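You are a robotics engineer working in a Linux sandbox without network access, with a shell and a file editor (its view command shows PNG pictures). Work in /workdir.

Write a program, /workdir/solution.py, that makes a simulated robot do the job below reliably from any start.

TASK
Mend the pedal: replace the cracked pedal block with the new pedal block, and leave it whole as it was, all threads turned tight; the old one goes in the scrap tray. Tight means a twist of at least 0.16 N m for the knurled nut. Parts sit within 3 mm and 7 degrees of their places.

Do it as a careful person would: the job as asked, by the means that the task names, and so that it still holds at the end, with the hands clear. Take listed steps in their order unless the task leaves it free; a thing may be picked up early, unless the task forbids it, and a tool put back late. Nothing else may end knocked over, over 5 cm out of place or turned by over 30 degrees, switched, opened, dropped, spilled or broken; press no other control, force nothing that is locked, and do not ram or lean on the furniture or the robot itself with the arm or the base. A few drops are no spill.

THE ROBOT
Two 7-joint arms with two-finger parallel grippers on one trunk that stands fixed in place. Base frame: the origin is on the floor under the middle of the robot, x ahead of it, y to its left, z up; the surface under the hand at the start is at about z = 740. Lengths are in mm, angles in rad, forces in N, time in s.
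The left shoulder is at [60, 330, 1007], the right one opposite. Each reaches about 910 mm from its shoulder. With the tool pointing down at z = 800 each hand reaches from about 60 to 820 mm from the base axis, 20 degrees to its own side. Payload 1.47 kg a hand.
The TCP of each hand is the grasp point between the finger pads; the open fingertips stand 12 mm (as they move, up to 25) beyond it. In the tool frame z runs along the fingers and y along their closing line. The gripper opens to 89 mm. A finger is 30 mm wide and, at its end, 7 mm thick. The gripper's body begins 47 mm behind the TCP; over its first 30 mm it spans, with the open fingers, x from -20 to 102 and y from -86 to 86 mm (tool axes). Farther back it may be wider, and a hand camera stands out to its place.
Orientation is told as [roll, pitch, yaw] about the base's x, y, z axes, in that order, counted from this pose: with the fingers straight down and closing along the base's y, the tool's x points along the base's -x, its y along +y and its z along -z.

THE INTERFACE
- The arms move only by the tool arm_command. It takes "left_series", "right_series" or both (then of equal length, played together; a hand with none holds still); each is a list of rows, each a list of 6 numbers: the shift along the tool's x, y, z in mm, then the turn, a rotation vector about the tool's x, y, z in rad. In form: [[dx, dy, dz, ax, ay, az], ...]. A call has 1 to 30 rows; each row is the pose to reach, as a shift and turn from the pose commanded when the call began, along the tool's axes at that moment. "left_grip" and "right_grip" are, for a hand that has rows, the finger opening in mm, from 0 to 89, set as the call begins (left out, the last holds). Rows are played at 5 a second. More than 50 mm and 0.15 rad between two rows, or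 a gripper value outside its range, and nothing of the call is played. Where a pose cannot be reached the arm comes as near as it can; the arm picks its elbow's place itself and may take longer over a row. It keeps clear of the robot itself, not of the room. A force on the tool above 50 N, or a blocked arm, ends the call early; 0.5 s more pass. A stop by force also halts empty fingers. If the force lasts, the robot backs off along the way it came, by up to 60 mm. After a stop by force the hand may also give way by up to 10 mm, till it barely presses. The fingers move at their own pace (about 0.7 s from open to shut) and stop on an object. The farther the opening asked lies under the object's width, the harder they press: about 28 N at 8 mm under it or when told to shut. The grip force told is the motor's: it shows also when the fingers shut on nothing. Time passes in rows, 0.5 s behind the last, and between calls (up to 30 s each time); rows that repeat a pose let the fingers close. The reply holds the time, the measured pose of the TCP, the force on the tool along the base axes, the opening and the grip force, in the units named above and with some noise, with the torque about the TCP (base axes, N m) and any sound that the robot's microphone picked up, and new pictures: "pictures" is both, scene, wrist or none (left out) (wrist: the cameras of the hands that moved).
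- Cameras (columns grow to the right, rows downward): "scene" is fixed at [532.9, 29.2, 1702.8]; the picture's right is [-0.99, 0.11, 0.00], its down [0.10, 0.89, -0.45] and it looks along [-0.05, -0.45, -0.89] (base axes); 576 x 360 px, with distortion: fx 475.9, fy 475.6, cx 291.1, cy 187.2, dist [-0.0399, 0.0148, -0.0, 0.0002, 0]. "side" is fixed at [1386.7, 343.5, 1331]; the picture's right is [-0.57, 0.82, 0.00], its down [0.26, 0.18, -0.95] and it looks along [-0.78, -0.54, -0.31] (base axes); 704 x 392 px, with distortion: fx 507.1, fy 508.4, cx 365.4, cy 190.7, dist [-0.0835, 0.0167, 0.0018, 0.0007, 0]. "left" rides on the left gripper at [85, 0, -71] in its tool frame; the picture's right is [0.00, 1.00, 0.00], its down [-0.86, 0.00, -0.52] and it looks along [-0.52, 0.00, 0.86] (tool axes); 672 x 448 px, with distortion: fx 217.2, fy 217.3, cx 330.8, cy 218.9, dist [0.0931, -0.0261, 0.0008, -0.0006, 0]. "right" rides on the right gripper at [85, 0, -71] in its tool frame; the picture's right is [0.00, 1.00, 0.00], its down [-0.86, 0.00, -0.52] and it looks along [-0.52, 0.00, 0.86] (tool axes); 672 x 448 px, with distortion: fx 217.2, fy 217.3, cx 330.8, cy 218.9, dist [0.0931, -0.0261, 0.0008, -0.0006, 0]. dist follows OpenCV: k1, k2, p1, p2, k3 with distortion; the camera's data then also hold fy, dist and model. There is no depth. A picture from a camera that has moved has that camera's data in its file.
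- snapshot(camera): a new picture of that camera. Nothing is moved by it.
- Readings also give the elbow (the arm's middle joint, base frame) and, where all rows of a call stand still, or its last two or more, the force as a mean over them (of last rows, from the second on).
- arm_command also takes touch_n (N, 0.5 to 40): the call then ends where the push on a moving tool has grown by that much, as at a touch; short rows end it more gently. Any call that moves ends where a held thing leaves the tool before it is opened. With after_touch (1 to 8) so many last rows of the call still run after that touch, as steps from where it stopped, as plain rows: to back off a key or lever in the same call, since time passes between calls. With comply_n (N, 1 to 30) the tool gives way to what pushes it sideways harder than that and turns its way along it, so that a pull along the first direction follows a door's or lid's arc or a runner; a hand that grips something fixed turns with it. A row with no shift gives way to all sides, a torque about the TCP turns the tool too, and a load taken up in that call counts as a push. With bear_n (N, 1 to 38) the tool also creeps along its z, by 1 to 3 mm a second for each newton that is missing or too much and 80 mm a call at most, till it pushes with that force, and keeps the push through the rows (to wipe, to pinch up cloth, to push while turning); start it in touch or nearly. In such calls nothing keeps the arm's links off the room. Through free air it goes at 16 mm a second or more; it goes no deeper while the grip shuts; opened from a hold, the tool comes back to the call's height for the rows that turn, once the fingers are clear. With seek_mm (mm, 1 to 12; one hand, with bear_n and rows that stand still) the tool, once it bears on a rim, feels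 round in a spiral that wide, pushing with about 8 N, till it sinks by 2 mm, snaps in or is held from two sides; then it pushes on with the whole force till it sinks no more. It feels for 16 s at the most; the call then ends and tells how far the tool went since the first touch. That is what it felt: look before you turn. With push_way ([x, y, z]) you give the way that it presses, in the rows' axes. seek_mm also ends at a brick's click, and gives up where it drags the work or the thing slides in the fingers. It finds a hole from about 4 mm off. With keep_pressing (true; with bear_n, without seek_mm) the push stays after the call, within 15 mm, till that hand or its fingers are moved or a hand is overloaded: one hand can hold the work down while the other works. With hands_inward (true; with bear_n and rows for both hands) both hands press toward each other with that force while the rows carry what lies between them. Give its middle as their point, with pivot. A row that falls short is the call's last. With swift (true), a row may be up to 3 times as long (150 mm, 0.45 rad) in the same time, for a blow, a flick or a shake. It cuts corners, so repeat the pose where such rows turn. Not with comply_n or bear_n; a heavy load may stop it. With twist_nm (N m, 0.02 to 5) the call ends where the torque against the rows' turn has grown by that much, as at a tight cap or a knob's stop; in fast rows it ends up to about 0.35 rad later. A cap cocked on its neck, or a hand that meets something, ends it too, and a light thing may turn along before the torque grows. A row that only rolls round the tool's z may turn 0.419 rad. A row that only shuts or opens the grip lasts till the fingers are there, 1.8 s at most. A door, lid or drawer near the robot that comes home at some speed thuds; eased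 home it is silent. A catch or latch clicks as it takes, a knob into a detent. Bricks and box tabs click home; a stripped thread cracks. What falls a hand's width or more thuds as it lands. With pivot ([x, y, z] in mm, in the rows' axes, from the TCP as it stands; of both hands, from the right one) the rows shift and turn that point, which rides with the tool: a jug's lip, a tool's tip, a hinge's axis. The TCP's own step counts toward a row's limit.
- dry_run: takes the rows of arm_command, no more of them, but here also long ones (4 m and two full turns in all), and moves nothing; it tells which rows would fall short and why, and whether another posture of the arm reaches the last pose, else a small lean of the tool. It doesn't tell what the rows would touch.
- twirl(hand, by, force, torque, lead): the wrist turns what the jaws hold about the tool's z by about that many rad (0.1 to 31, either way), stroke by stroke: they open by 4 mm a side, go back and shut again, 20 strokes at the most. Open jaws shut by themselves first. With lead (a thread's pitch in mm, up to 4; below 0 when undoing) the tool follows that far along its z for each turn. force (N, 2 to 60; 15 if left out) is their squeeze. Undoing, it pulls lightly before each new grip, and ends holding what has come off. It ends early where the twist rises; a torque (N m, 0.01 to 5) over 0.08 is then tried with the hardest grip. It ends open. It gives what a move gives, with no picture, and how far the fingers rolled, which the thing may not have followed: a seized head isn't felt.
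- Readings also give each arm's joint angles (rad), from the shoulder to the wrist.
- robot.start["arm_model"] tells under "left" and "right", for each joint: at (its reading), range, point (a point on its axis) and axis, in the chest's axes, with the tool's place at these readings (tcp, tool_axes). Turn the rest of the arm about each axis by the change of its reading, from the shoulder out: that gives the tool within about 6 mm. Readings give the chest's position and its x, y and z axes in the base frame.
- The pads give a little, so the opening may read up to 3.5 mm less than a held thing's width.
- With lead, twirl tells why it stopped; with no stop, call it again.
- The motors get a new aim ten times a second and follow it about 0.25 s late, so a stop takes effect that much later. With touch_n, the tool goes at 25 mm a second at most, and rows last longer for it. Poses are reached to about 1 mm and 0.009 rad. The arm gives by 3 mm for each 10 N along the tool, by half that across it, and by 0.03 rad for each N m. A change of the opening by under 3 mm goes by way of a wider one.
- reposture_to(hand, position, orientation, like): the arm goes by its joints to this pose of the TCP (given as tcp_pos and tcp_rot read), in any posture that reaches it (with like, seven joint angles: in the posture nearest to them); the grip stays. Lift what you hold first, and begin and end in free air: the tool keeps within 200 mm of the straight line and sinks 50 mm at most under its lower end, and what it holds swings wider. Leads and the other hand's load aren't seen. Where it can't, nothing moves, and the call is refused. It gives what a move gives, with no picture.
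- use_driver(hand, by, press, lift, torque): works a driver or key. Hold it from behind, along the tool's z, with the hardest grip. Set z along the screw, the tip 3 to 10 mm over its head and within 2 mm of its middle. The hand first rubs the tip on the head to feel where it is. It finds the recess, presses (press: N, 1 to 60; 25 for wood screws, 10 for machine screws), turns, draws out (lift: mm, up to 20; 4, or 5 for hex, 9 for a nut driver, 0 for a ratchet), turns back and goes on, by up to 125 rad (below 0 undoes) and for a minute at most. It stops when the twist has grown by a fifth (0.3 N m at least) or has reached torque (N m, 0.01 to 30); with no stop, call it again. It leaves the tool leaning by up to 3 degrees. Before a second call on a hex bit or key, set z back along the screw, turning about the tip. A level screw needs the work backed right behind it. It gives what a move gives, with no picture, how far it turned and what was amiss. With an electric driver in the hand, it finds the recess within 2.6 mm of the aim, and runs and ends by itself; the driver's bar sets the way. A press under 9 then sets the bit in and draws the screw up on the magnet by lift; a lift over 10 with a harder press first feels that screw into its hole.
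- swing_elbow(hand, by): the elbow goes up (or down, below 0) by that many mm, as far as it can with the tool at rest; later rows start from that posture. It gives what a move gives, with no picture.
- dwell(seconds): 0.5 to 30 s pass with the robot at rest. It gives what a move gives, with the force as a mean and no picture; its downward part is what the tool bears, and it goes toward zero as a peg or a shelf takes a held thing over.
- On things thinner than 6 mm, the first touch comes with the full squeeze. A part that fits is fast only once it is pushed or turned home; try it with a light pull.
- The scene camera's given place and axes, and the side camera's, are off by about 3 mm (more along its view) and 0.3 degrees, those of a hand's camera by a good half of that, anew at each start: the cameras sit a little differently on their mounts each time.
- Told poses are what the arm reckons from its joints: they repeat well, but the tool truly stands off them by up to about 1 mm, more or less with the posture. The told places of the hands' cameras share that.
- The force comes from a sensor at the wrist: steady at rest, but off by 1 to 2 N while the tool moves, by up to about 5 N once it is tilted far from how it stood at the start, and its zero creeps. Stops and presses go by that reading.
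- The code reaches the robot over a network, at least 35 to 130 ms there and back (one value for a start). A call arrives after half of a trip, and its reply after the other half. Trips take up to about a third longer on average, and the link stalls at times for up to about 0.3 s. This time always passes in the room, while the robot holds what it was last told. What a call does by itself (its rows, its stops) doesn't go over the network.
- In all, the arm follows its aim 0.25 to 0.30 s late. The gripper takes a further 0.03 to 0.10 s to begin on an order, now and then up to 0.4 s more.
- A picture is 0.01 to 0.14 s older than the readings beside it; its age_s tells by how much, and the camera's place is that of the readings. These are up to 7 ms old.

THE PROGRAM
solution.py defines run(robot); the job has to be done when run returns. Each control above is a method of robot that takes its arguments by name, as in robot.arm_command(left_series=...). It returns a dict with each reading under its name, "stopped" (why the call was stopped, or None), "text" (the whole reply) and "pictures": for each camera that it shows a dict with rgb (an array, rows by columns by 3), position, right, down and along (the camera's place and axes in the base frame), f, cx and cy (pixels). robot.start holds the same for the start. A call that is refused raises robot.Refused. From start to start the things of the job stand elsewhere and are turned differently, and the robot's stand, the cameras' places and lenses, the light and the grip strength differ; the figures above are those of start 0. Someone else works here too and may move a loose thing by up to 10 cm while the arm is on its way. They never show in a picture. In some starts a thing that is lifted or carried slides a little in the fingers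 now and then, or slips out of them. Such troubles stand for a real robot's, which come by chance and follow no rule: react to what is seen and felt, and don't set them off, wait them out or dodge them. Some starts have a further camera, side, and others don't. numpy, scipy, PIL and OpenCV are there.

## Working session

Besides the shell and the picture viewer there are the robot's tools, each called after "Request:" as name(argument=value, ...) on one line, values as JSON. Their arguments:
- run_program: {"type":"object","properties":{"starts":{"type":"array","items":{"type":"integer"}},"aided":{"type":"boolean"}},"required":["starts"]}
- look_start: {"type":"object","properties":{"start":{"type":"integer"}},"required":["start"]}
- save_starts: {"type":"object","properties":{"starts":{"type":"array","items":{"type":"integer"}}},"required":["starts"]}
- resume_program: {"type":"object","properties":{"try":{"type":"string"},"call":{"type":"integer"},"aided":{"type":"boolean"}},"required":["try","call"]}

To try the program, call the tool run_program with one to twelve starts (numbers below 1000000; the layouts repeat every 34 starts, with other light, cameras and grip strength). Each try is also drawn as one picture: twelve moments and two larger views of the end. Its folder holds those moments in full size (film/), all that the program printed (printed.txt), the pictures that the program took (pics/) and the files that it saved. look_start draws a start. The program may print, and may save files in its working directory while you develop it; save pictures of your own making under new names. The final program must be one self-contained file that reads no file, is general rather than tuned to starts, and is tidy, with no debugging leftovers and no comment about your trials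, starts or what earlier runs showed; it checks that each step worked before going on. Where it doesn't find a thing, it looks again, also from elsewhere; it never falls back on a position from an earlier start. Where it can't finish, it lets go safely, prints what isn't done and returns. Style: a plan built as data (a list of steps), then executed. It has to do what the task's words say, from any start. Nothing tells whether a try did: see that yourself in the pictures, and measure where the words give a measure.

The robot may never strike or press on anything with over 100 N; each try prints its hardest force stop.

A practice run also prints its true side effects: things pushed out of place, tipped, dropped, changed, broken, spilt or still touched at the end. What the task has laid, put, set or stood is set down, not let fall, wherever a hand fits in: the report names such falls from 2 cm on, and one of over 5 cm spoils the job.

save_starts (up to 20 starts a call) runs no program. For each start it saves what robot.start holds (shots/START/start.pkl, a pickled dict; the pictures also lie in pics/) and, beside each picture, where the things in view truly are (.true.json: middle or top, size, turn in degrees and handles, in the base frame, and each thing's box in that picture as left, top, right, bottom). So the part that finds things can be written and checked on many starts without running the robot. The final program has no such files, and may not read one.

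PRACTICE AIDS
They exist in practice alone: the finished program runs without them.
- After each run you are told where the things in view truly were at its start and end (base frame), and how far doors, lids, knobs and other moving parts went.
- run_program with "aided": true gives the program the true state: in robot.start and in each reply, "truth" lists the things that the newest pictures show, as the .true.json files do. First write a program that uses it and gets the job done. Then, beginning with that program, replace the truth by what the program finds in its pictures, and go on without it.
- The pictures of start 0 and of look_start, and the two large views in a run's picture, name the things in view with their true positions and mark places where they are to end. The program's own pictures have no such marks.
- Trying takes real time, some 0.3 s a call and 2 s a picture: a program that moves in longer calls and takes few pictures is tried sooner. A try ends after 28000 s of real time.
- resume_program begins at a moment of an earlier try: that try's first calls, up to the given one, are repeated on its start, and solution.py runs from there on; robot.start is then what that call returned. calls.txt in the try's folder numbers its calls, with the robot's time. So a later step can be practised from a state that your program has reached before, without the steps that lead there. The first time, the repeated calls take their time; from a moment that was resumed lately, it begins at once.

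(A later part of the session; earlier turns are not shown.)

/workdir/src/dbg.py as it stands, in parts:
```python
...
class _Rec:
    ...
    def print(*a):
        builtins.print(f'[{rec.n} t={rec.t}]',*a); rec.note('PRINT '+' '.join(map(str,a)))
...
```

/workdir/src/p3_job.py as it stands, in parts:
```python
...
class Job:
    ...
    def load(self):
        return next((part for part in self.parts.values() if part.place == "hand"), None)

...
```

View /tmp/v.png

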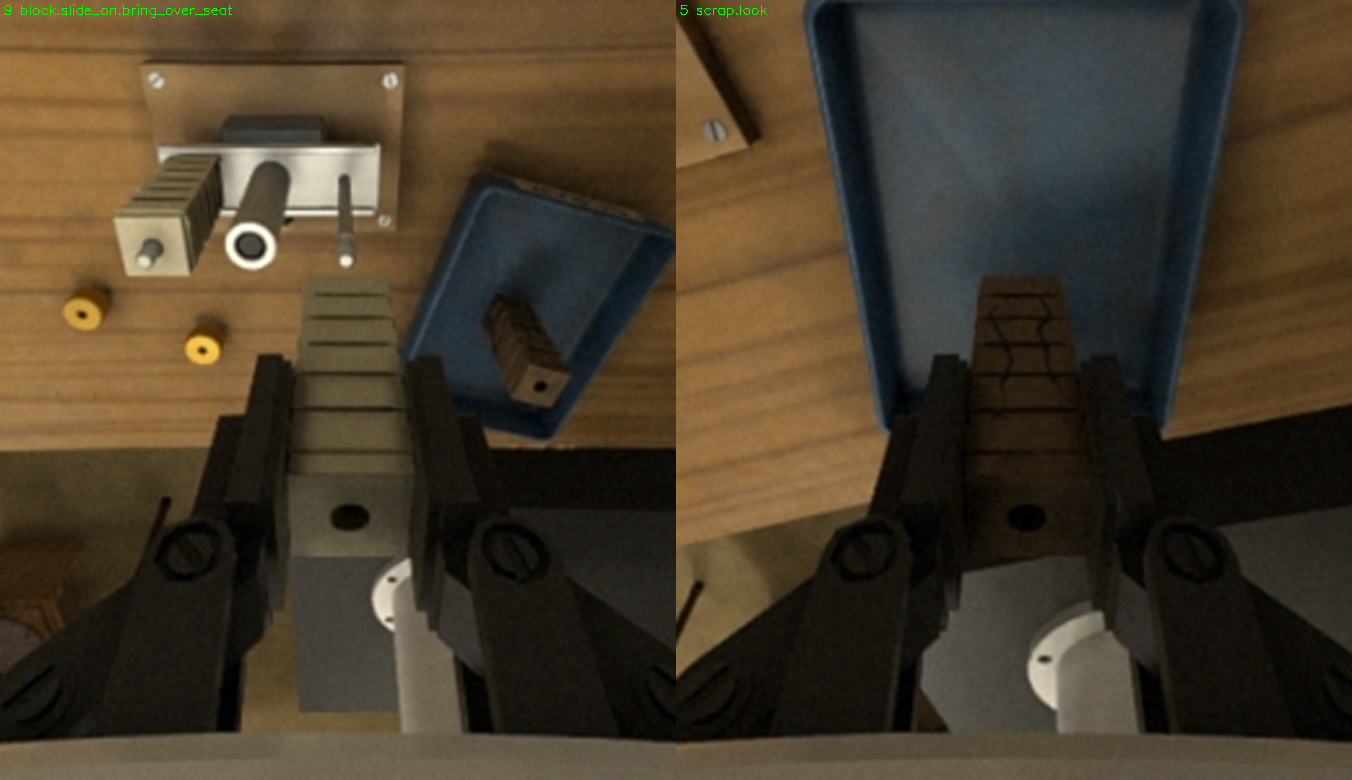

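```bash
cd /workdir && for s in 68 69 75 82 99; do echo == $s; grep -E "twirl|PRINT" runs/012_start$s/trace.txt | sed -E "s/'force': 30, //; s/, 'lead': 1.0//; s/rows=0 //; s/ F=\[[^]]*\]//" | cut -c1-330; done
```

```text
== 68
PRINT tighten the first nut: the first nut doesn't get tight
PRINT The pedal is mended, and the cracked block is in the scrap tray.
== 69
PRINT put on the new block: the new block doesn't go down on the rods
PRINT put on the new block: the new block doesn't go down on the rods
PRINT The pedal is mended, and the cracked block is in the scrap tray.
== 75
PRINT put on the new block: the new block doesn't go down on the rods
PRINT The pedal is mended, and the cracked block is in the scrap tray.
== 82
PRINT tighten the second nut: the second nut doesn't get tight
PRINT The pedal is mended, and the cracked block is in the scrap tray.
== 99
PRINT The pedal is mended, and the cracked block is in the scrap tray.
```

```bash
cd /workdir && grep -n -B12 -A12 "left the fingers" runs/012_start81/trace.txt | cut -c1-330; cat runs/012_start81/printed.txt | tail -20
```

```text
79-79 t=184.8 take_off_nut.stroke.roll {'right_grip': 30.0} rows=15 p=[638.4, -49.5, 901.8] r=[0.002, 0.002, 1.145] F=[1.0, -1.1, 0.7] w=30.4 gf=1.5 q7=2.34
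80-80 t=188.4 take_off_nut.stroke.roll {'right_grip': 12.0} rows=14 p=[642.1, -52.6, 902.5] r=[-0.003, -0.005, -0.155] F=[8.9, -2.7, 0.3] w=21.7 gf=26.0 q7=-2.334
81-81 t=189.5 take_off_nut.comes_away {'touch_n': 3.5} rows=7 p=[642.1, -52.6, 902.5] r=[-0.003, -0.005, -0.155] F=[0.7, 0.0, 0.3] w=21.7 gf=26.2 q7=-2.332 STOP stopped in row 3 (right hand): the force on the tool changed by as much as was asked; the commanded pose now lies on the row's line, as far along as the tool got
82-82 t=193.3 take_off_nut.stroke.roll {'right_grip': 30.0} rows=15 p=[641.0, -52.4, 902.1] r=[-0.004, 0.005, 1.141] F=[-0.6, 0.1, 0.1] w=30.0 gf=0.1 q7=2.34
83-83 t=197.0 take_off_nut.stroke.roll {'right_grip': 12.0} rows=14 p=[641.8, -52.5, 903.5] r=[-0.002, -0.012, -0.141] F=[1.6, -1.7, 0.3] w=22.4 gf=26.4 q7=-2.342
84-84 t=198.4 take_off_nut.comes_away {'touch_n': 3.5} rows=7 p=[641.8, -52.5, 903.5] r=[-0.002, -0.012, -0.139] F=[2.2, -0.9, 0.0] w=22.4 gf=26.0 q7=-2.344 STOP stopped in row 4 (right hand): the force on the tool changed by as much as was asked; the commanded pose now lies on the row's line, as far along as the tool got
85-85 t=202.2 take_off_nut.stroke.roll {'right_grip': 30.0} rows=15 p=[640.2, -51.6, 902.1] r=[-0.003, 0.004, 1.138] F=[-0.5, 0.2, 0.3] w=30.4 gf=0.0 q7=2.346
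86-86 t=205.8 take_off_nut.stroke.roll {'right_grip': 12.0} rows=14 p=[641.7, -52.0, 902.7] r=[-0.002, -0.005, -0.138] F=[2.2, -1.7, 0.3] w=22.0 gf=24.2 q7=-2.347
87-87 t=207.9 take_off_nut.comes_away {'touch_n': 3.5} rows=7 p=[640.1, -51.1, 911.4] r=[0.0, -0.004, -0.143] F=[-0.6, 0.1, -0.3] w=22.0 gf=24.1 q7=-2.346
88-88 t=210.1 take_off_nut.set_aside.travel.rise {} rows=2 p=[640.3, -50.8, 932.4] r=[0.0, -0.004, -0.143] F=[-0.7, 0.2, -0.3] w=22.0 gf=24.2 q7=-2.353
89-89 t=212.1 take_off_nut.set_aside.travel.sweep.roll {} rows=7 p=[640.4, -51.2, 932.7] r=[0.005, 0.0, -2.939] F=[-0.6, 0.2, -0.3] w=22.0 gf=24.3 q7=0.281
90-90 t=213.7 take_off_nut.set_aside.travel.sweep {} rows=5 p=[509.3, 48.8, 931.5] r=[0.005, 0.003, -2.945] F=[-0.5, -0.1, 0.2] w=12.5 gf=0.2 q7=0.555
91:PRINT take off the second nut: the second nut has left the fingers
92-91 t=215.0 take_off_plate.lift_off.travel.sweep.roll {'right_grip': 28.0} rows=3 p=[509.6, 50.0, 931.8] r=[-0.005, 0.002, 2.353] F=[-0.7, 0.0, 0.4] w=28.5 gf=0.0 q7=1.497
93-92 t=216.8 take_off_plate.lift_off.travel.sweep {'right_grip': 28.0} rows=5 p=[664.0, -28.6, 923.6] r=[0.0, 0.002, 2.356] F=[-0.5, -0.1, 0.0] w=28.5 gf=0.1 q7=1.241
94-93 t=217.6 take_off_plate.lift_off.lower {} rows=1 p=[665.3, -28.6, 914.4] r=[0.0, 0.002, 2.356] F=[-0.7, 0.0, 0.4] w=28.5 gf=0.1 q7=1.239
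95-94 t=218.4 take_off_plate.lift_off.lower.settle {} rows=1 p=[664.3, -28.4, 914.3] r=[0.002, -0.006, 2.356] F=[-0.8, 0.1, 0.4] w=28.5 gf=0.1 q7=1.237
96-95 t=219.3 take_off_plate.lift_off.lower.settle {} rows=1 p=[665.1, -28.8, 914.6] r=[-0.002, 0.002, 2.348] F=[-0.9, 0.2, 0.2] w=28.5 gf=0.0 q7=1.246
97-96 t=220.9 take_off_plate.lift_off.lower {'touch_n': 6} rows=5 p=[664.4, -29.2, 890.9] r=[-0.002, 0.002, 2.356] F=[-0.6, 0.1, 0.5] w=28.5 gf=0.0 q7=1.239
98-97 t=221.8 take_off_plate.lift_off.settle {} rows=1 p=[664.7, -28.2, 889.5] r=[0.0, 0.002, 2.356] F=[-0.7, 0.1, 0.2] w=28.5 gf=0.2 q7=1.239
99-98 t=222.7 take_off_plate.lift_off.settle {} rows=1 p=[664.7, -28.6, 890.5] r=[0.002, -0.005, 2.356] F=[-0.7, 0.2, 0.3] w=28.5 gf=0.0 q7=1.236
100-99 t=224.0 take_off_plate.lift_off.grip {'right_grip': 0.0} rows=1 p=[664.7, -28.7, 890.6] r=[0.002, -0.005, 2.356] F=[-0.8, -0.1, 0.4] w=17.1 gf=27.9 q7=1.236
101-100 t=225.6 take_off_plate.lift_off {'touch_n': 10} rows=5 p=[664.6, -29.0, 908.2] r=[0.0, 0.002, 2.348] F=[-0.7, -0.1, -0.5] w=17.1 gf=28.0 q7=1.246
102-PRINT take off the end plate: there is no room for the end plate
103-PRINT take off the end plate: there is no room for the end plate
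[90 t=213.7] take off the second nut: the second nut has left the fingers
[100 t=225.6] take off the end plate: there is no room for the end plate
[100 t=225.6] take off the end plate: there is no room for the end plate
[100 t=225.6] take off the end plate: there is no room for the end plate
[100 t=225.6] take off the end plate: there is no room for the end plate
[100 t=225.6] let go safely: there is no room for the end plate
[100 t=225.6] let go safely: there is no room for the end plate
[100 t=225.6] let go safely: there is no room for the end plate
[100 t=225.6] let go safely: there is no room for the end plate
[100 t=225.6] Not done: take off the end plate; put the cracked block in the scrap tray; put on the new block; put on the end plate; screw on the second nut; screw on the first nut; tighten the first nut; tighten the second nut; check the pedal and lift the hand clear
```

```bash
cd /workdir && for s in 68 69 75 82 99; do echo == $s; grep -E "tighten[.a-z_]* \{'by'|PRINT tigh" runs/012_start$s/trace.txt | sed -E "s/'force': 30, //; s/, 'lead': 1.0//; s/rows=0 //; s/ F=\[[^]]*\]//" | cut -c1-330; done; ls runs/012_start81 runs/012_start81/film
```

```text
== 68
271 t=512.2 tighten {'by': 1.3, 'torque': 0.22} p=[533.4, -439.8, 896.4] r=[0.007, -0.01, 2.489] w=34.6 gf=0.0 q7=0.407 fingers rolled=1.292
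280 t=527.3 tighten {'by': 1.3, 'torque': 0.22} p=[532.9, -439.5, 895.5] r=[-0.002, -0.001, 2.489] w=32.8 gf=0.1 q7=0.398 fingers rolled=1.292
289 t=543.2 tighten {'by': 1.3, 'torque': 0.22} p=[533.4, -439.9, 896.9] r=[-0.004, 0.0, 2.49] w=34.6 gf=0.1 q7=0.396 fingers rolled=1.292
300 t=560.5 tighten {'by': 1.3, 'torque': 0.2} p=[533.9, -440.2, 896.5] r=[0.002, -0.002, 2.489] w=32.8 gf=0.1 q7=0.398 fingers rolled=1.292
310 t=577.2 tighten {'by': 1.3, 'torque': 0.19} p=[533.7, -439.9, 896.3] r=[0.005, -0.002, 2.494] w=34.6 gf=0.0 q7=0.393 fingers rolled=1.292
319 t=593.0 tighten {'by': 1.3, 'torque': 0.19} p=[533.1, -439.8, 896.0] r=[-0.004, 0.002, 2.487] w=32.8 gf=0.1 q7=0.393 fingers rolled=1.292
PRINT tighten the first nut: the first nut doesn't get tight
326 t=607.0 tighten {'by': 1.3, 'torque': 0.22} p=[533.3, -439.8, 896.5] r=[0.001, 0.0, 2.491] w=34.6 gf=0.0 q7=0.393 fingers rolled=1.292
334 t=621.4 tighten {'by': 1.3, 'torque': 0.22} p=[532.9, -439.6, 896.4] r=[0.0, 0.004, 2.492] w=32.8 gf=0.1 q7=0.393 fingers rolled=1.292
345 t=638.5 tighten {'by': 1.3, 'torque': 0.22} p=[532.7, -439.3, 896.4] r=[-0.002, 0.007, 2.494] w=34.6 gf=0.1 q7=0.389 fingers rolled=1.292
356 t=655.8 tighten {'by': 1.3, 'torque': 0.2} p=[533.3, -439.9, 896.9] r=[-0.003, -0.003, 2.489] w=32.8 gf=0.1 q7=0.384 fingers rolled=1.292
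367 t=678.6 tighten {'by': 1.3, 'torque': 0.19} p=[533.0, -439.5, 895.9] r=[-0.004, 0.002, 2.513] w=33.8 gf=0.1 q7=0.361 fingers rolled=1.292
378 t=701.2 tighten {'by': 1.3, 'torque': 0.19} p=[532.4, -440.3, 896.0] r=[-0.003, 0.005, -2.791] w=33.8 gf=0.1 q7=-0.614 STOP the twist at the wrist rose to the torque asked for fingers rolled=0.017
387 t=725.7 tighten {'by': 1.3, 'torque': 0.22} p=[467.1, -439.7, 896.1] r=[-0.002, 0.003, 2.279] w=33.5 gf=0.1 q7=0.613 fingers rolled=1.292
398 t=750.7 tighten {'by': 1.3, 'torque': 0.22} p=[468.0, -439.9, 897.5] r=[0.002, 0.007, -2.976] w=33.8 gf=0.1 q7=-0.412 STOP the twist at the wrist rose to the torque asked for fingers rolled=0.96
== 69
363 t=675.6 tighten {'by': 1.3, 'torque': 0.22} p=[652.4, 100.8, 897.9] r=[0.0, -0.002, -1.793] w=33.8 gf=0.1 q7=1.614 STOP the twist at the wrist rose to the torque asked for fingers rolled=0.541
373 t=698.1 tighten {'by': 1.3, 'torque': 0.22} p=[605.7, 54.0, 897.9] r=[0.0, -0.003, -1.854] w=33.8 gf=0.1 q7=1.669 STOP the twist at the wrist rose to the torque asked for fingers rolled=0.471
== 75
328 t=617.6 tighten {'by': 1.3, 'torque': 0.22} p=[390.1, 533.0, 895.9] r=[0.0, -0.002, -1.574] w=34.0 gf=0.1 q7=0.995 STOP the twist at the wrist rose to the torque asked for fingers rolled=0.384
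338 t=640.2 tighten {'by': 1.3, 'torque': 0.22} p=[390.0, 467.1, 897.1] r=[0.0, 0.0, -1.085] w=34.0 gf=0.0 q7=1.6 STOP the twist at the wrist rose to the torque asked for fingers rolled=0.524
== 82
297 t=582.6 tighten {'by': 1.3, 'torque': 0.22} p=[652.8, 30.4, 895.5] r=[-0.003, -0.005, -1.833] w=34.0 gf=0.0 q7=1.733 STOP the twist at the wrist rose to the torque asked for fingers rolled=0.471
306 t=598.4 tighten {'by': 1.3, 'torque': 0.22} p=[605.6, -15.7, 895.1] r=[0.0, -0.002, -3.005] w=32.8 gf=0.0 q7=0.737 fingers rolled=1.292
317 t=616.4 tighten {'by': 1.3, 'torque': 0.22} p=[605.5, -16.1, 895.1] r=[-0.003, -0.003, -3.004] w=34.4 gf=0.1 q7=0.742 fingers rolled=1.292
327 t=634.6 tighten {'by': 1.3, 'torque': 0.22} p=[606.3, -16.1, 895.6] r=[0.0, -0.003, -2.998] w=32.8 gf=0.2 q7=0.745 fingers rolled=1.292
336 t=652.1 tighten {'by': 1.3, 'torque': 0.2} p=[606.2, -16.1, 895.5] r=[-0.002, 0.005, -3.005] w=34.4 gf=0.0 q7=0.744 fingers rolled=1.292
343 t=666.8 tighten {'by': 1.3, 'torque': 0.19} p=[605.3, -15.9, 895.1] r=[0.004, -0.004, -3.014] w=32.8 gf=0.1 q7=0.731 fingers rolled=1.292
350 t=681.4 tighten {'by': 1.3, 'torque': 0.19} p=[605.7, -16.1, 894.7] r=[0.003, -0.002, -3.002] w=34.4 gf=0.0 q7=0.745 fingers rolled=1.292
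PRINT tighten the second nut: the second nut doesn't get tight
361 t=699.5 tighten {'by': 1.3, 'torque': 0.22} p=[605.2, -16.1, 895.2] r=[-0.002, -0.005, -3.013] w=32.8 gf=0.0 q7=0.738 fingers rolled=1.292
368 t=714.2 tighten {'by': 1.3, 'torque': 0.22} p=[605.4, -16.1, 894.2] r=[0.0, 0.005, -3.008] w=34.4 gf=0.0 q7=0.749 fingers rolled=1.292
377 t=735.9 tighten {'by': 1.3, 'torque': 0.22} p=[605.9, -16.5, 894.4] r=[0.002, -0.002, -2.002] w=34.0 gf=0.2 q7=1.686 STOP the twist at the wrist rose to the torque asked for fingers rolled=0.175
== 99
315 t=609.9 tighten {'by': 1.3, 'torque': 0.22} p=[652.8, 30.4, 896.8] r=[-0.002, 0.002, -2.052] w=34.1 gf=0.0 q7=1.391 STOP the twist at the wrist rose to the torque asked for fingers rolled=0.175
325 t=632.6 tighten {'by': 1.3, 'torque': 0.22} p=[606.6, -15.6, 895.8] r=[0.004, 0.0, -2.459] w=34.1 gf=0.1 q7=1.112 STOP the twist at the wrist rose to the torque asked for fingers rolled=0.524
runs/012_start81:
calls.txt
film
film.png
log.pkl
pics
printed.txt
solution.py
trace.txt

runs/012_start81/film:
00_0s.png
01_17s.png
02_31s.png
03_51s.png
04_66s.png
05_90s.png
06_105s.png
07_128s.png
08_144s.png
09_176s.png
10_198s.png
11_226s.png
```

View /workdir/runs/012_start81/film.png

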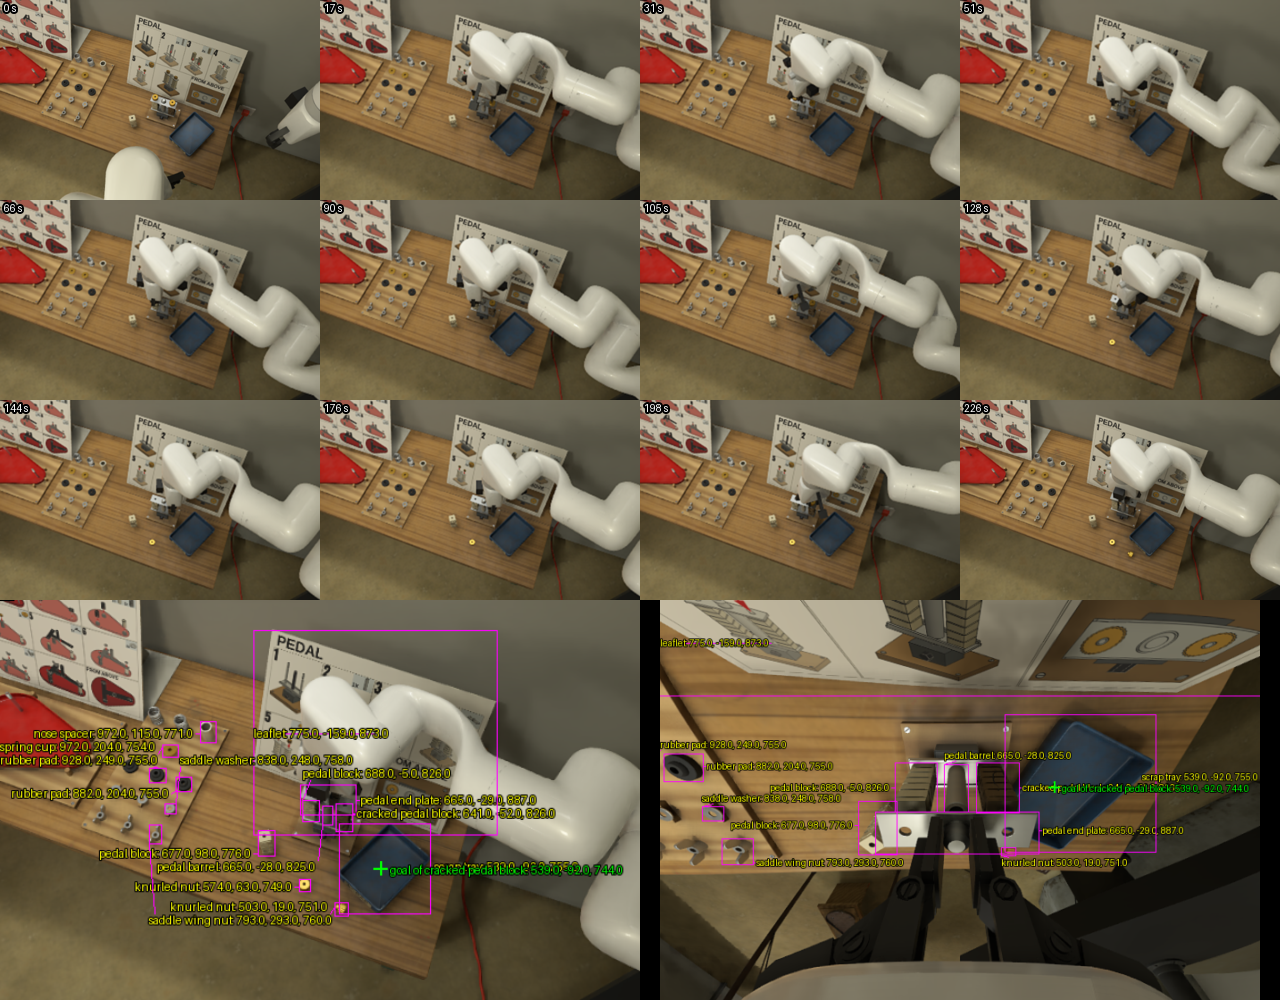

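```bash
cd /workdir && for s in 68 82 99; do echo == $s; grep -E "put_on_nut.(stroke|feel|comes|bring_over_seat held)" runs/012_start$s/trace.txt | grep -v "grip': 30" | sed -E "s/put_on_nut.//; s/'(left|right)_grip/'g/; s/STOP stopped in (row [0-9]+) \([a-z ]*\): (.{30}).*/STOP \1 \2/; s/ r=\[[^]]*\]//" | cut -c1-230; done
```

```text
== 68
207 PIC17 bring_over_seat held knurled nut off(tool)=[-0.2 -0.4  0.8] tilt=0
210 t=364.1 feel_down {'touch_n': 3.0} rows=15 p=[467.6, -440.0, 903.8] F=[-0.2, 0.3, 0.6] w=21.6 gf=23.6 q7=-1.967 STOP row 12 the force on the tool changed 
212 t=369.1 stroke.roll {} rows=17 p=[467.4, -439.8, 903.0] F=[-0.2, -0.2, 3.2] w=21.6 gf=24.0 q7=2.641
213 t=370.4 comes_away {'touch_n': 3.5} rows=4 p=[467.4, -439.8, 903.0] F=[0.6, -0.1, 0.1] w=21.6 gf=23.8 q7=2.635 STOP row 4 the force on the tool changed 
215 t=377.8 stroke.roll {'twist_nm': 0.07, 'g': 18.0} rows=14 p=[467.9, -439.9, 902.7] F=[1.8, 2.0, 0.2] w=21.6 gf=12.1 q7=2.637
217 t=385.1 stroke.roll {'twist_nm': 0.07, 'g': 18.0} rows=14 p=[467.8, -439.7, 903.1] F=[3.8, 3.1, 0.5] w=21.6 gf=11.3 q7=2.644
219 t=393.4 stroke.roll {'twist_nm': 0.07, 'g': 18.0} rows=14 p=[467.8, -439.8, 903.1] F=[4.3, 3.1, 0.3] w=21.6 gf=11.2 q7=2.639
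221 t=401.7 stroke.roll {'twist_nm': 0.07, 'g': 18.0} rows=14 p=[467.7, -439.8, 902.8] F=[3.3, 5.2, 0.1] w=21.6 gf=11.5 q7=2.635
223 t=409.5 stroke.roll {'twist_nm': 0.07, 'g': 18.0} rows=14 p=[467.1, -439.9, 902.7] F=[2.5, 4.9, 0.1] w=21.6 gf=11.6 q7=2.627
225 t=417.5 stroke.roll {'twist_nm': 0.07, 'g': 18.0} rows=14 p=[466.2, -440.2, 902.9] F=[0.2, 6.5, 1.3] w=21.6 gf=11.1 q7=2.625
227 t=423.9 stroke.roll {'twist_nm': 0.07, 'g': 18.0} rows=14 p=[465.7, -440.9, 902.8] F=[1.6, 0.7, 0.3] w=21.6 gf=11.7 q7=-0.792 STOP row 7 the torque grew by the amount 
246 PIC21 bring_over_seat held knurled nut off(tool)=[-0.2 -1.   0.1] tilt=0
250 t=450.9 feel_down {'touch_n': 3.0} rows=16 p=[533.6, -441.2, 904.4] F=[0.1, -0.1, 0.5] w=21.6 gf=23.5 q7=-2.014 STOP row 12 the force on the tool changed 
252 t=455.9 stroke.roll {} rows=17 p=[534.4, -439.5, 903.4] F=[2.4, 2.4, 0.6] w=21.6 gf=23.7 q7=2.623
253 t=457.2 comes_away {'touch_n': 3.5} rows=4 p=[534.3, -439.5, 903.4] F=[2.7, 1.1, 0.4] w=21.6 gf=23.9 q7=2.625 STOP row 4 the force on the tool changed 
255 t=465.0 stroke.roll {'twist_nm': 0.07, 'g': 18.0} rows=14 p=[534.6, -439.3, 902.8] F=[3.5, 3.8, 0.6] w=21.6 gf=11.7 q7=2.618
257 t=474.7 stroke.roll {'twist_nm': 0.07, 'g': 18.0} rows=14 p=[534.0, -439.8, 903.4] F=[4.7, 5.9, 0.1] w=21.6 gf=11.4 q7=2.608
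259 t=483.4 stroke.roll {'twist_nm': 0.07, 'g': 18.0} rows=14 p=[531.6, -440.4, 902.2] F=[-0.5, 6.6, 1.1] w=21.6 gf=11.1 q7=2.616
261 t=491.7 stroke.roll {'twist_nm': 0.07, 'g': 18.0} rows=14 p=[532.5, -439.8, 902.2] F=[-2.6, 7.2, 0.4] w=21.6 gf=11.6 q7=2.621
263 t=498.3 stroke.roll {'twist_nm': 0.07, 'g': 18.0} rows=14 p=[531.8, -441.8, 903.8] F=[0.3, 1.4, 0.5] w=21.6 gf=13.5 q7=-1.079 STOP row 7 the torque grew by the amount 
== 82
230 PIC20 bring_over_seat held knurled nut off(tool)=[-0.4 -0.1 -1.8] tilt=1
233 t=414.1 feel_down {'touch_n': 3.0} rows=16 p=[606.0, -16.2, 902.6] F=[0.2, 0.0, 0.7] w=22.4 gf=27.5 q7=1.97 STOP row 15 the force on the tool changed 
235 t=419.1 stroke.roll {} rows=17 p=[606.0, -16.5, 902.2] F=[-2.9, 1.5, 2.4] w=22.4 gf=27.8 q7=-2.361
236 t=420.7 comes_away {'touch_n': 3.5} rows=4 p=[606.0, -16.5, 902.2] F=[-0.5, 0.2, -0.7] w=22.4 gf=28.0 q7=-2.361 STOP row 4 the force on the tool changed 
238 t=429.9 stroke.roll {'twist_nm': 0.07, 'g': 18.0} rows=14 p=[606.7, -16.3, 901.9] F=[-3.2, 0.9, 2.0] w=21.6 gf=11.3 q7=-2.342
240 t=438.1 stroke.roll {'twist_nm': 0.07, 'g': 18.0} rows=14 p=[606.5, -16.2, 901.4] F=[-2.4, 1.0, 0.7] w=22.4 gf=10.9 q7=-2.332
242 t=446.2 stroke.roll {'twist_nm': 0.07, 'g': 18.0} rows=14 p=[607.4, -16.3, 901.6] F=[0.2, 0.2, 2.7] w=21.6 gf=9.8 q7=-2.351
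244 t=454.7 stroke.roll {'twist_nm': 0.07, 'g': 18.0} rows=14 p=[606.6, -16.4, 901.1] F=[2.7, 0.2, 0.5] w=22.4 gf=10.7 q7=-2.346
246 t=462.4 stroke.roll {'twist_nm': 0.07, 'g': 18.0} rows=14 p=[606.0, -15.6, 901.7] F=[1.2, 0.2, 0.8] w=21.6 gf=10.2 q7=-0.476 STOP row 11 the torque grew by the amount 
266 PIC24 bring_over_seat held knurled nut off(tool)=[ 0.7  0.2 -0.7] tilt=0
270 t=490.4 feel_down {'touch_n': 3.0} rows=14 p=[652.8, 30.2, 902.2] F=[0.6, 0.0, 0.3] w=22.4 gf=27.5 q7=1.988 STOP row 11 the force on the tool changed 
272 t=495.5 stroke.roll {} rows=17 p=[653.6, 30.6, 901.6] F=[0.1, 2.1, 2.9] w=22.4 gf=27.8 q7=-2.391
273 t=497.1 comes_away {'touch_n': 3.5} rows=4 p=[653.6, 30.6, 901.6] F=[0.5, 1.1, -0.7] w=22.4 gf=27.8 q7=-2.391 STOP row 4 the force on the tool changed 
275 t=504.9 stroke.roll {'twist_nm': 0.07, 'g': 18.0} rows=14 p=[653.3, 30.5, 901.9] F=[2.4, 2.2, 0.3] w=21.6 gf=10.5 q7=-2.36
277 t=512.8 stroke.roll {'twist_nm': 0.07, 'g': 18.0} rows=14 p=[653.8, 30.6, 901.6] F=[2.7, 1.5, 0.6] w=22.4 gf=10.6 q7=-2.367
279 t=520.9 stroke.roll {'twist_nm': 0.07, 'g': 18.0} rows=14 p=[653.2, 30.7, 901.4] F=[2.6, 1.5, 0.8] w=21.6 gf=9.3 q7=-2.349
281 t=530.5 stroke.roll {'twist_nm': 0.07, 'g': 18.0} rows=14 p=[651.5, 30.1, 901.3] F=[-0.1, 2.8, 0.3] w=21.6 gf=9.8 q7=-2.354
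283 t=540.5 stroke.roll {'twist_nm': 0.07, 'g': 18.0} rows=14 p=[651.5, 30.3, 900.6] F=[-7.5, 4.2, 2.2] w=21.6 gf=10.0 q7=-2.365
285 t=550.2 stroke.roll {'twist_nm': 0.07, 'g': 18.0} rows=14 p=[653.3, 30.4, 901.3] F=[-4.2, 3.6, 1.9] w=21.6 gf=9.8 q7=-2.353
287 t=558.8 stroke.roll {'twist_nm': 0.07, 'g': 18.0} rows=14 p=[653.2, 29.3, 901.9] F=[-0.7, 0.1, 0.6] w=21.6 gf=10.0 q7=-0.789 STOP row 11 the torque grew by the amount 
== 99
230 PIC20 bring_over_seat held knurled nut off(tool)=[ 0.3 -0.1 -0.9] tilt=0
232 t=409.1 feel_down {'touch_n': 3.0} rows=15 p=[606.2, -15.6, 904.6] F=[-0.4, -0.3, 0.0] w=22.4 gf=27.0 q7=1.719 STOP row 11 the force on the tool changed 
234 t=414.0 stroke.roll {} rows=16 p=[605.5, -16.4, 903.9] F=[-2.1, -2.0, 1.7] w=22.4 gf=27.6 q7=-2.367
235 t=415.4 comes_away {'touch_n': 3.5} rows=4 p=[605.5, -16.4, 903.9] F=[-1.3, -2.7, 0.0] w=22.4 gf=28.0 q7=-2.368 STOP row 4 the force on the tool changed 
237 t=423.7 stroke.roll {'twist_nm': 0.07, 'g': 18.0} rows=14 p=[605.4, -16.5, 902.6] F=[-4.4, -1.5, -0.1] w=21.6 gf=13.9 q7=-2.347
239 t=432.8 stroke.roll {'twist_nm': 0.07, 'g': 18.0} rows=14 p=[605.2, -16.3, 903.2] F=[-3.1, -3.3, 0.1] w=22.4 gf=13.6 q7=-2.351
241 t=441.5 stroke.roll {'twist_nm': 0.07, 'g': 18.0} rows=14 p=[605.8, -16.6, 902.5] F=[-5.4, -0.5, 1.1] w=21.6 gf=13.5 q7=-2.344
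243 t=450.2 stroke.roll {'twist_nm': 0.07, 'g': 18.0} rows=14 p=[606.1, -16.2, 903.2] F=[-4.2, -1.5, -0.2] w=22.4 gf=14.0 q7=-2.335
245 t=458.7 stroke.roll {'twist_nm': 0.07, 'g': 18.0} rows=14 p=[605.5, -16.3, 902.5] F=[-2.6, -3.4, -0.1] w=21.6 gf=13.3 q7=-2.347
247 t=467.6 stroke.roll {'twist_nm': 0.07, 'g': 18.0} rows=14 p=[606.3, -16.4, 902.4] F=[-2.6, -2.0, -0.3] w=22.4 gf=13.8 q7=-2.346
249 t=475.6 stroke.roll {'twist_nm': 0.07, 'g': 18.0} rows=14 p=[606.2, -15.5, 903.5] F=[-1.5, 1.4, 0.0] w=21.6 gf=13.8 q7=-1.04 STOP row 12 the torque grew by the amount 
285 PIC30 bring_over_seat held knurled nut off(tool)=[-0.  -0.1  0.2] tilt=0
287 t=522.3 feel_down {'touch_n': 3.0} rows=15 p=[652.7, 30.8, 904.1] F=[0.0, 0.3, 0.6] w=21.6 gf=27.7 q7=1.756 STOP row 12 the force on the tool changed 
289 t=527.2 stroke.roll {} rows=16 p=[652.5, 30.1, 903.4] F=[1.1, -1.6, 1.8] w=21.6 gf=27.5 q7=-2.388
290 t=528.6 comes_away {'touch_n': 3.5} rows=4 p=[652.5, 30.1, 903.4] F=[0.2, -0.4, 0.5] w=21.6 gf=27.8 q7=-2.389 STOP row 4 the force on the tool changed 
292 t=537.3 stroke.roll {'twist_nm': 0.07, 'g': 18.0} rows=14 p=[652.0, 30.2, 903.4] F=[0.6, -1.8, -0.1] w=22.4 gf=13.4 q7=-2.374
294 t=545.8 stroke.roll {'twist_nm': 0.07, 'g': 18.0} rows=14 p=[651.5, 30.0, 902.3] F=[-0.7, -2.7, 0.1] w=21.6 gf=12.6 q7=-2.374
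296 t=553.4 stroke.roll {'twist_nm': 0.07, 'g': 18.0} rows=14 p=[652.1, 30.4, 902.6] F=[-3.4, -2.4, 0.1] w=22.4 gf=13.9 q7=-2.367
298 t=561.0 stroke.roll {'twist_nm': 0.07, 'g': 18.0} rows=14 p=[652.0, 30.3, 902.5] F=[-3.4, -1.6, -0.1] w=21.6 gf=12.9 q7=-2.356
300 t=569.4 stroke.roll {'twist_nm': 0.07, 'g': 18.0} rows=14 p=[652.6, 30.5, 903.1] F=[-4.4, -1.5, 0.4] w=22.4 gf=14.2 q7=-2.365
302 t=578.0 stroke.roll {'twist_nm': 0.07, 'g': 18.0} rows=14 p=[652.6, 30.4, 902.6] F=[-4.9, -1.6, 0.5] w=21.6 gf=13.8 q7=-2.356
304 t=586.6 stroke.roll {'twist_nm': 0.07, 'g': 18.0} rows=14 p=[653.4, 32.8, 903.7] F=[-1.6, 1.1, 0.2] w=21.6 gf=12.7 q7=-1.342 STOP row 12 the torque grew by the amount 
```

```bash
cd /workdir && sed -n '1,12p;136,142p' runs/012_start70/calls.txt | cut -c1-400; python - <<'E'
import pickle
d=pickle.load(open('/workdir/shots/0/start.pkl','rb'))
print(d.keys())
E
```

```text
1 4.5 s arm_command
2 6.8 s arm_command
3 8.2 s arm_command
4 8.3 s snapshot
5 10.1 s arm_command
6 11.3 s arm_command
7 11.4 s snapshot
8 13.0 s arm_command
9 13.8 s arm_command
10 13.9 s snapshot
11 15.6 s arm_command
12 16.4 s arm_command
136 275.9 s arm_command
137 277.1 s arm_command
138 277.2 s snapshot
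139 279.0 s arm_command
140 279.8 s arm_command
141 282.9 s arm_command
142 283.8 s arm_command
dict_keys(['stopped', 'text', 't', 'left_tcp_pos', 'left_tcp_rot', 'left_force', 'left_wrist_torque', 'left_gripper_width', 'left_finger_force', 'left_joint angles', 'left_elbow', 'right_tcp_pos', 'right_tcp_rot', 'right_force', 'right_wrist_torque', 'right_gripper_width', 'right_finger_force', 'right_joint angles', 'right_elbow', 'chest position', 'chest axes', 'pictures', 'arm_model'])
```

```bash
cd /workdir && cat > solution.py <<'E'
import numpy as np
from scipy.spatial.transform import Rotation as Ro
FD=np.diag([-1.,1,-1])
def run(robot):
    s='right'; r=robot.start
    meas=lambda r:(np.array(r[s+'_tcp_pos']),Ro.from_euler('xyz',r[s+'_tcp_rot']).as_matrix()@FD)
    P,R=meas(r)
    rng=np.random.default_rng(1)
    def cmd(rows,tag,**k):
        nonlocal P,R,r
        r=robot.arm_command(right_series=[list(map(float,x)) for x in rows],**k)
        P=P+R@rows[-1][:3]; R=R@Ro.from_rotvec(rows[-1][3:]).as_matrix()
        p,q=meas(r)
        print(tag,np.round(P,1),'err',np.round(p-P,1),np.round(Ro.from_matrix(q@R.T).as_rotvec(),3),r['stopped'] or '')
    def move(p,yaw,tag,step=40,hold=0,**k):
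        Q=Ro.from_euler('z',yaw).as_matrix()@FD
        d=(np.array(p)-P)@R; a=Ro.from_matrix(R.T@Q).as_rotvec()
        n=int(max(np.linalg.norm(d)/step,np.linalg.norm(a)/0.13))+1
        rows=[np.r_[d,a]*(i+1)/n for i in range(n)]; rows+=[rows[-1]]*hold
        cmd(np.array(rows),tag,**k)
    move((450,-350,1000),-1.5,'a'); move((450,-350,1000),-2.9,'b')
    for i in range(5):
        p=np.array([450,-350,980])+rng.uniform(-60,60,3)
        move(p,-2.9+rng.uniform(-.5,.5),'long'); cmd(np.zeros((1,6)),'still')
        yaw=np.arctan2(-R[0,1],R[1,1])
        move(p-[0,0,20],yaw,'down',11); move(p-[0,0,35],yaw,'feel',1.2,touch_n=3)
        for d in ([.3,0,0],[.3,0,0],[0,.5,0],[-.6,0,0]): move(P+d,yaw,'tiny')
    for i in range(3):
        cmd(np.array([[0,0,0,0,0,.35*(k+1)] for k in range(6)]),'roll+')
        cmd(np.array([[0,0,0,0,0,-.35*(k+1)] for k in range(6)]),'roll-')
        cmd(np.array([[0,0,0,0,0,-.35*(k+1)] for k in range(6)]),'roll-')
        cmd(np.array([[0,0,0,0,0,.35*(k+1)] for k in range(6)]),'roll+')
E
```

```text
(no output)
```

Request:
run_program(starts=[0])

```text
start 0: the program ran to its end; ended at 66 s after 54 calls; force stops 0; side effects: none; picture: runs/013_start0/film.png
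truly, at the start (base frame, mm): pedal block middle [533.0, -440.0, 826.0], turned 180.0 degrees; pedal block middle [667.0, -391.0, 776.0], turned -19.0 degrees; pedal barrel middle [500.0, -440.0, 825.0], turned -180.0 degrees; pedal end plate middle [500.0, -440.0, 870.0], turned 180.0 degrees; knurled nut middle [533.0, -440.0, 874.0], turned -180.0 degrees; knurled nut middle [467.0, -440.0, 874.0], turned -180.0 degrees; cracked pedal block middle [467.0, -440.0, 826.0], turned 180.0 degrees; scrap tray top [352.0, -359.0, 744.0], turned -176.0 degrees; leaflet middle [508.0, -618.0, 873.0], turned 176.0 degrees; scrap tray middle [352.0, -359.0, 755.0], turned -176.0 degrees
truly, at the end (base frame, mm): pedal block middle [533.0, -440.0, 826.0], turned 180.0 degrees; pedal block middle [667.0, -391.0, 776.0], turned -19.0 degrees; pedal barrel middle [500.0, -440.0, 825.0], turned -180.0 degrees; pedal end plate middle [500.0, -440.0, 870.0], turned 180.0 degrees; knurled nut middle [533.0, -440.0, 874.0], turned -180.0 degrees; knurled nut middle [467.0, -440.0, 874.0], turned -180.0 degrees; cracked pedal block middle [467.0, -440.0, 826.0], turned 180.0 degrees; scrap tray top [352.0, -359.0, 744.0], turned -176.0 degrees; leaflet middle [508.0, -618.0, 873.0], turned 176.0 degrees; scrap tray middle [352.0, -359.0, 755.0], turned -176.0 degrees
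y [ 456.  -406.2  975.4] err [-29.8   9.4  74.7] [1.000e-03 2.000e-03 1.959e+00] 
long [ 429.6 -315.4  956.4] err [ -77.5 -140.7   74.9] [-0.002 -0.004  1.967] 
still [ 429.6 -315.4  956.4] err [ -77.2 -140.5   74.9] [-1.000e-03 -2.000e-03  1.959e+00] 
down [ 429.6 -315.4  936.4] err [ -77.1 -140.5   74.2] [-1.000e-03 -2.000e-03  1.961e+00] 
feel [ 429.6 -315.4  921.4] err [ -76.8 -140.6   74.2] [-1.000e-03 -2.000e-03  1.961e+00] 
tiny [ 429.9 -315.4  921.4] err [ -76.9 -140.6   74.5] [-1.000e-03 -2.000e-03  1.961e+00] 
tiny [ 430.2 -315.4  921.4] err [ -77.2 -140.6   74.5] [-1.000e-03 -2.000e-03  1.961e+00] 
tiny [ 430.2 -314.9  921.4] err [ -78.3 -140.9   74.3] [-1.000e-03 -2.000e-03  1.959e+00] 
tiny [ 429.6 -314.9  921.4] err [ -77.6 -140.9   74.4] [-1.000e-03 -2.000e-03  1.961e+00] 
long [ 406.1 -361.6  944.4] err [-23.1 -97.3  64.6] [ 1.000e-03 -3.000e-03  2.044e+00] 
still [ 406.1 -361.6  944.4] err [-23.4 -97.3  64.5] [-2.000e-03 -4.000e-03  2.044e+00] 
down [ 406.1 -361.6  924.4] err [-23.2 -97.2  64.4] [ 0.    -0.004  2.045] 
feel [ 406.1 -361.6  909.4] err [-23.4 -97.2  78.3] [-2.000e-03 -3.000e-03  2.045e+00] 
tiny [ 406.4 -361.6  909.4] err [-23.6 -97.2  78.3] [-2.000e-03 -3.000e-03  2.045e+00] 
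tiny [ 406.7 -361.6  909.4] err [-23.8 -96.   78.6] [-2.000e-03 -3.000e-03  2.045e+00] 
tiny [ 406.7 -361.1  909.4] err [-23.8 -96.6  78.6] [-2.000e-03 -3.000e-03  2.045e+00] 
tiny [ 406.1 -361.1  909.4] err [-23.4 -97.6  78.5] [ 0.    -0.004  2.045] 
roll+ [ 406.1 -361.1  909.4] err [-23.4 -97.6  78.6] [ 0.004 -0.    -2.138] 
roll- [ 406.1 -361.1  909.4] err [-23.6 -97.7  78.6] [-0.003  0.005 -2.136] 
roll- [ 406.1 -361.1  909.4] err [-24.1 -98.   78.2] [-2.000e-03 -4.000e-03 -2.133e+00] 
roll+ [ 406.1 -361.1  909.4] err [-23.4 -97.3  77.7] [ 2.000e-03  1.000e-03 -2.147e+00] 
roll+ [ 406.1 -361.1  909.4] err [-23.7 -97.6  78.1] [-0.000e+00 -2.000e-03 -2.145e+00] 
roll- [ 406.1 -361.1  909.4] err [-23.4 -97.8  77.9] [-4.000e-03 -1.000e-03 -2.138e+00] 
roll- [ 406.1 -361.1  909.4] err [-23.5 -97.4  78.1] [-1.000e-03 -2.000e-03 -2.138e+00] 
roll+ [ 406.1 -361.1  909.4] err [-24.2 -97.9  78.2] [ 3.000e-03 -1.000e-03 -2.143e+00] 
roll+ [ 406.1 -361.1  909.4] err [-23.8 -97.4  78.2] [-0.005 -0.004 -2.145] 
roll- [ 406.1 -361.1  909.4] err [-23.5 -97.2  78. ] [-0.004  0.003 -2.134] 
roll- [ 406.1 -361.1  909.4] err [-23.5 -97.   78.5] [-3.000e-03 -1.000e-03 -2.135e+00] 
roll+ [ 406.1 -361.1  909.4] err [-24.1 -98.1  77.7] [ 3.000e-03 -1.000e-03 -2.143e+00]
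```

```bash
cd /workdir && sed -i "s/,-1.5,'a')/,1.5,'a')/; s/,-2.9,'b')/,2.9,'b')/; s/move(p,-2.9+/move(p,2.9+/; s/450,-350,980/450,-350,1020/" solution.py
```

```text
(no output)
```

Request:
run_program(starts=[0], aided=true)

```text
start 0: the program ran to its end; ended at 75 s after 54 calls; force stops 0; side effects: none; picture: runs/014_start0/film.png
truly, at the start (base frame, mm): pedal block middle [533.0, -440.0, 826.0], turned 180.0 degrees; pedal block middle [667.0, -391.0, 776.0], turned -19.0 degrees; pedal barrel middle [500.0, -440.0, 825.0], turned -180.0 degrees; pedal end plate middle [500.0, -440.0, 870.0], turned 180.0 degrees; knurled nut middle [533.0, -440.0, 874.0], turned -180.0 degrees; knurled nut middle [467.0, -440.0, 874.0], turned -180.0 degrees; cracked pedal block middle [467.0, -440.0, 826.0], turned 180.0 degrees; scrap tray top [352.0, -359.0, 744.0], turned -176.0 degrees; leaflet middle [508.0, -618.0, 873.0], turned 176.0 degrees; scrap tray middle [352.0, -359.0, 755.0], turned -176.0 degrees
truly, at the end (base frame, mm): pedal block middle [533.0, -440.0, 826.0], turned 180.0 degrees; pedal block middle [667.0, -391.0, 776.0], turned -19.0 degrees; pedal barrel middle [500.0, -440.0, 825.0], turned -180.0 degrees; pedal end plate middle [500.0, -440.0, 870.0], turned 180.0 degrees; knurled nut middle [533.0, -440.0, 874.0], turned -180.0 degrees; knurled nut middle [467.0, -440.0, 874.0], turned -180.0 degrees; cracked pedal block middle [467.0, -440.0, 826.0], turned 180.0 degrees; scrap tray top [352.0, -359.0, 744.0], turned -176.0 degrees; scrap tray middle [352.0, -359.0, 755.0], turned -176.0 degrees; leaflet middle [508.0, -618.0, 873.0], turned 176.0 degrees
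002 -0.002] 
down [ 456.  -406.7 1030.4] err [-0.6 -0.2  0.1] [ 0.002 -0.002 -0.002] 
feel [ 456.  -406.7 1015.4] err [-0.1 -0.  -0.1] [ 0.002 -0.    -0.001] 
tiny [ 456.3 -406.7 1015.4] err [-0.3 -0.1 -0. ] [ 0.002 -0.    -0.001] 
tiny [ 456.6 -406.7 1015.4] err [-0.6 -0.1 -0. ] [ 0.002 -0.    -0.001] 
tiny [ 456.6 -406.2 1015.4] err [-0.6  0.1 -0. ] [ 0.002 -0.    -0.001] 
tiny [ 456.  -406.2 1015.4] err [ 0. -0. -0.] [ 0.002 -0.    -0.001] 
long [ 429.6 -315.4  996.4] err [-0.8 -0.3 -0.1] [0.    0.    0.002] 
still [ 429.6 -315.4  996.4] err [-0.5 -0.5  0. ] [ 0.002 -0.001  0.002] 
down [ 429.6 -315.4  976.4] err [-1.  -0.2  0.2] [ 0.002 -0.001  0.002] 
feel [ 429.6 -315.4  961.4] err [ 0.  -0.2 -0.4] [ 0.002 -0.001  0.002] 
tiny [ 429.9 -315.4  961.4] err [-0.3 -0.3 -0.2] [ 0.002 -0.001  0.002] 
tiny [ 430.2 -315.4  961.4] err [-0.6 -0.3 -0.2] [ 0.002 -0.001  0.002] 
tiny [ 430.2 -314.9  961.4] err [-0.6  0.3 -0.1] [ 0.002 -0.001  0.002] 
tiny [ 429.6 -314.9  961.4] err [ 0.   0.2 -0.1] [ 0.002 -0.001  0.002] 
long [ 406.1 -361.6  984.4] err [-1.  -0.2  0.4] [ 0.003 -0.005  0.003] 
still [ 406.1 -361.6  984.4] err [-0.7  0.1  0.3] [-0.    -0.002  0.005] 
down [ 406.1 -361.6  964.4] err [-0.9 -0.1 -0. ] [ 0.001 -0.     0.005] 
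feel [ 406.1 -361.6  949.4] err [-0.2 -0.2 -0.5] [ 0.001 -0.     0.005] 
tiny [ 406.4 -361.6  949.4] err [-0.5 -0.4 -0.2] [-0.    -0.002  0.005] 
tiny [ 406.7 -361.6  949.4] err [-0.8 -0.4 -0.2] [-0.    -0.002  0.005] 
tiny [ 406.7 -361.1  949.4] err [-0.8 -0.9 -0.2] [-0.    -0.002  0.005] 
tiny [ 406.1 -361.1  949.4] err [-0.2 -0.9 -0.2] [-0.    -0.002  0.005] 
roll+ [ 406.1 -361.1  949.4] err [ 0.  -0.2  0.4] [ 0.003 -0.001 -0.002] 
roll- [ 406.1 -361.1  949.4] err [-0.2 -0.5 -0. ] [-0.002  0.001  0.008] 
roll- [ 406.1 -361.1  949.4] err [-0.1 -0.4 -0.1] [ 0.    -0.002  0.002] 
roll+ [ 406.1 -361.1  949.4] err [-0.6 -0.4  0.5] [ 0.001 -0.003 -0.004] 
roll+ [ 406.1 -361.1  949.4] err [ 0.  -0.7  0.1] [ 0.002 -0.003 -0.009] 
roll- [ 406.1 -361.1  949.4] err [-0.5 -0.3 -0. ] [-0.001  0.003  0.003] 
roll- [ 406.1 -361.1  949.4] err [ 0.  -0.5  0.1] [-0.002 -0.     0.002] 
roll+ [ 406.1 -361.1  949.4] err [-0.4 -0.2 -0.1] [ 0.004 -0.002 -0.   ] 
roll+ [ 406.1 -361.1  949.4] err [-0.8 -0.2 -0.4] [-0.001 -0.003 -0.004] 
roll- [ 406.1 -361.1  949.4] err [0.  0.  0.1] [-0.002  0.001  0.01 ] 
roll- [ 406.1 -361.1  949.4] err [-0.5 -0.4  0.4] [ 0.002 -0.002  0.003] 
roll+ [ 406.1 -361.1  949.4] err [ 0.   0.2 -0.3] [ 0.002  0.004 -0.004]
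```

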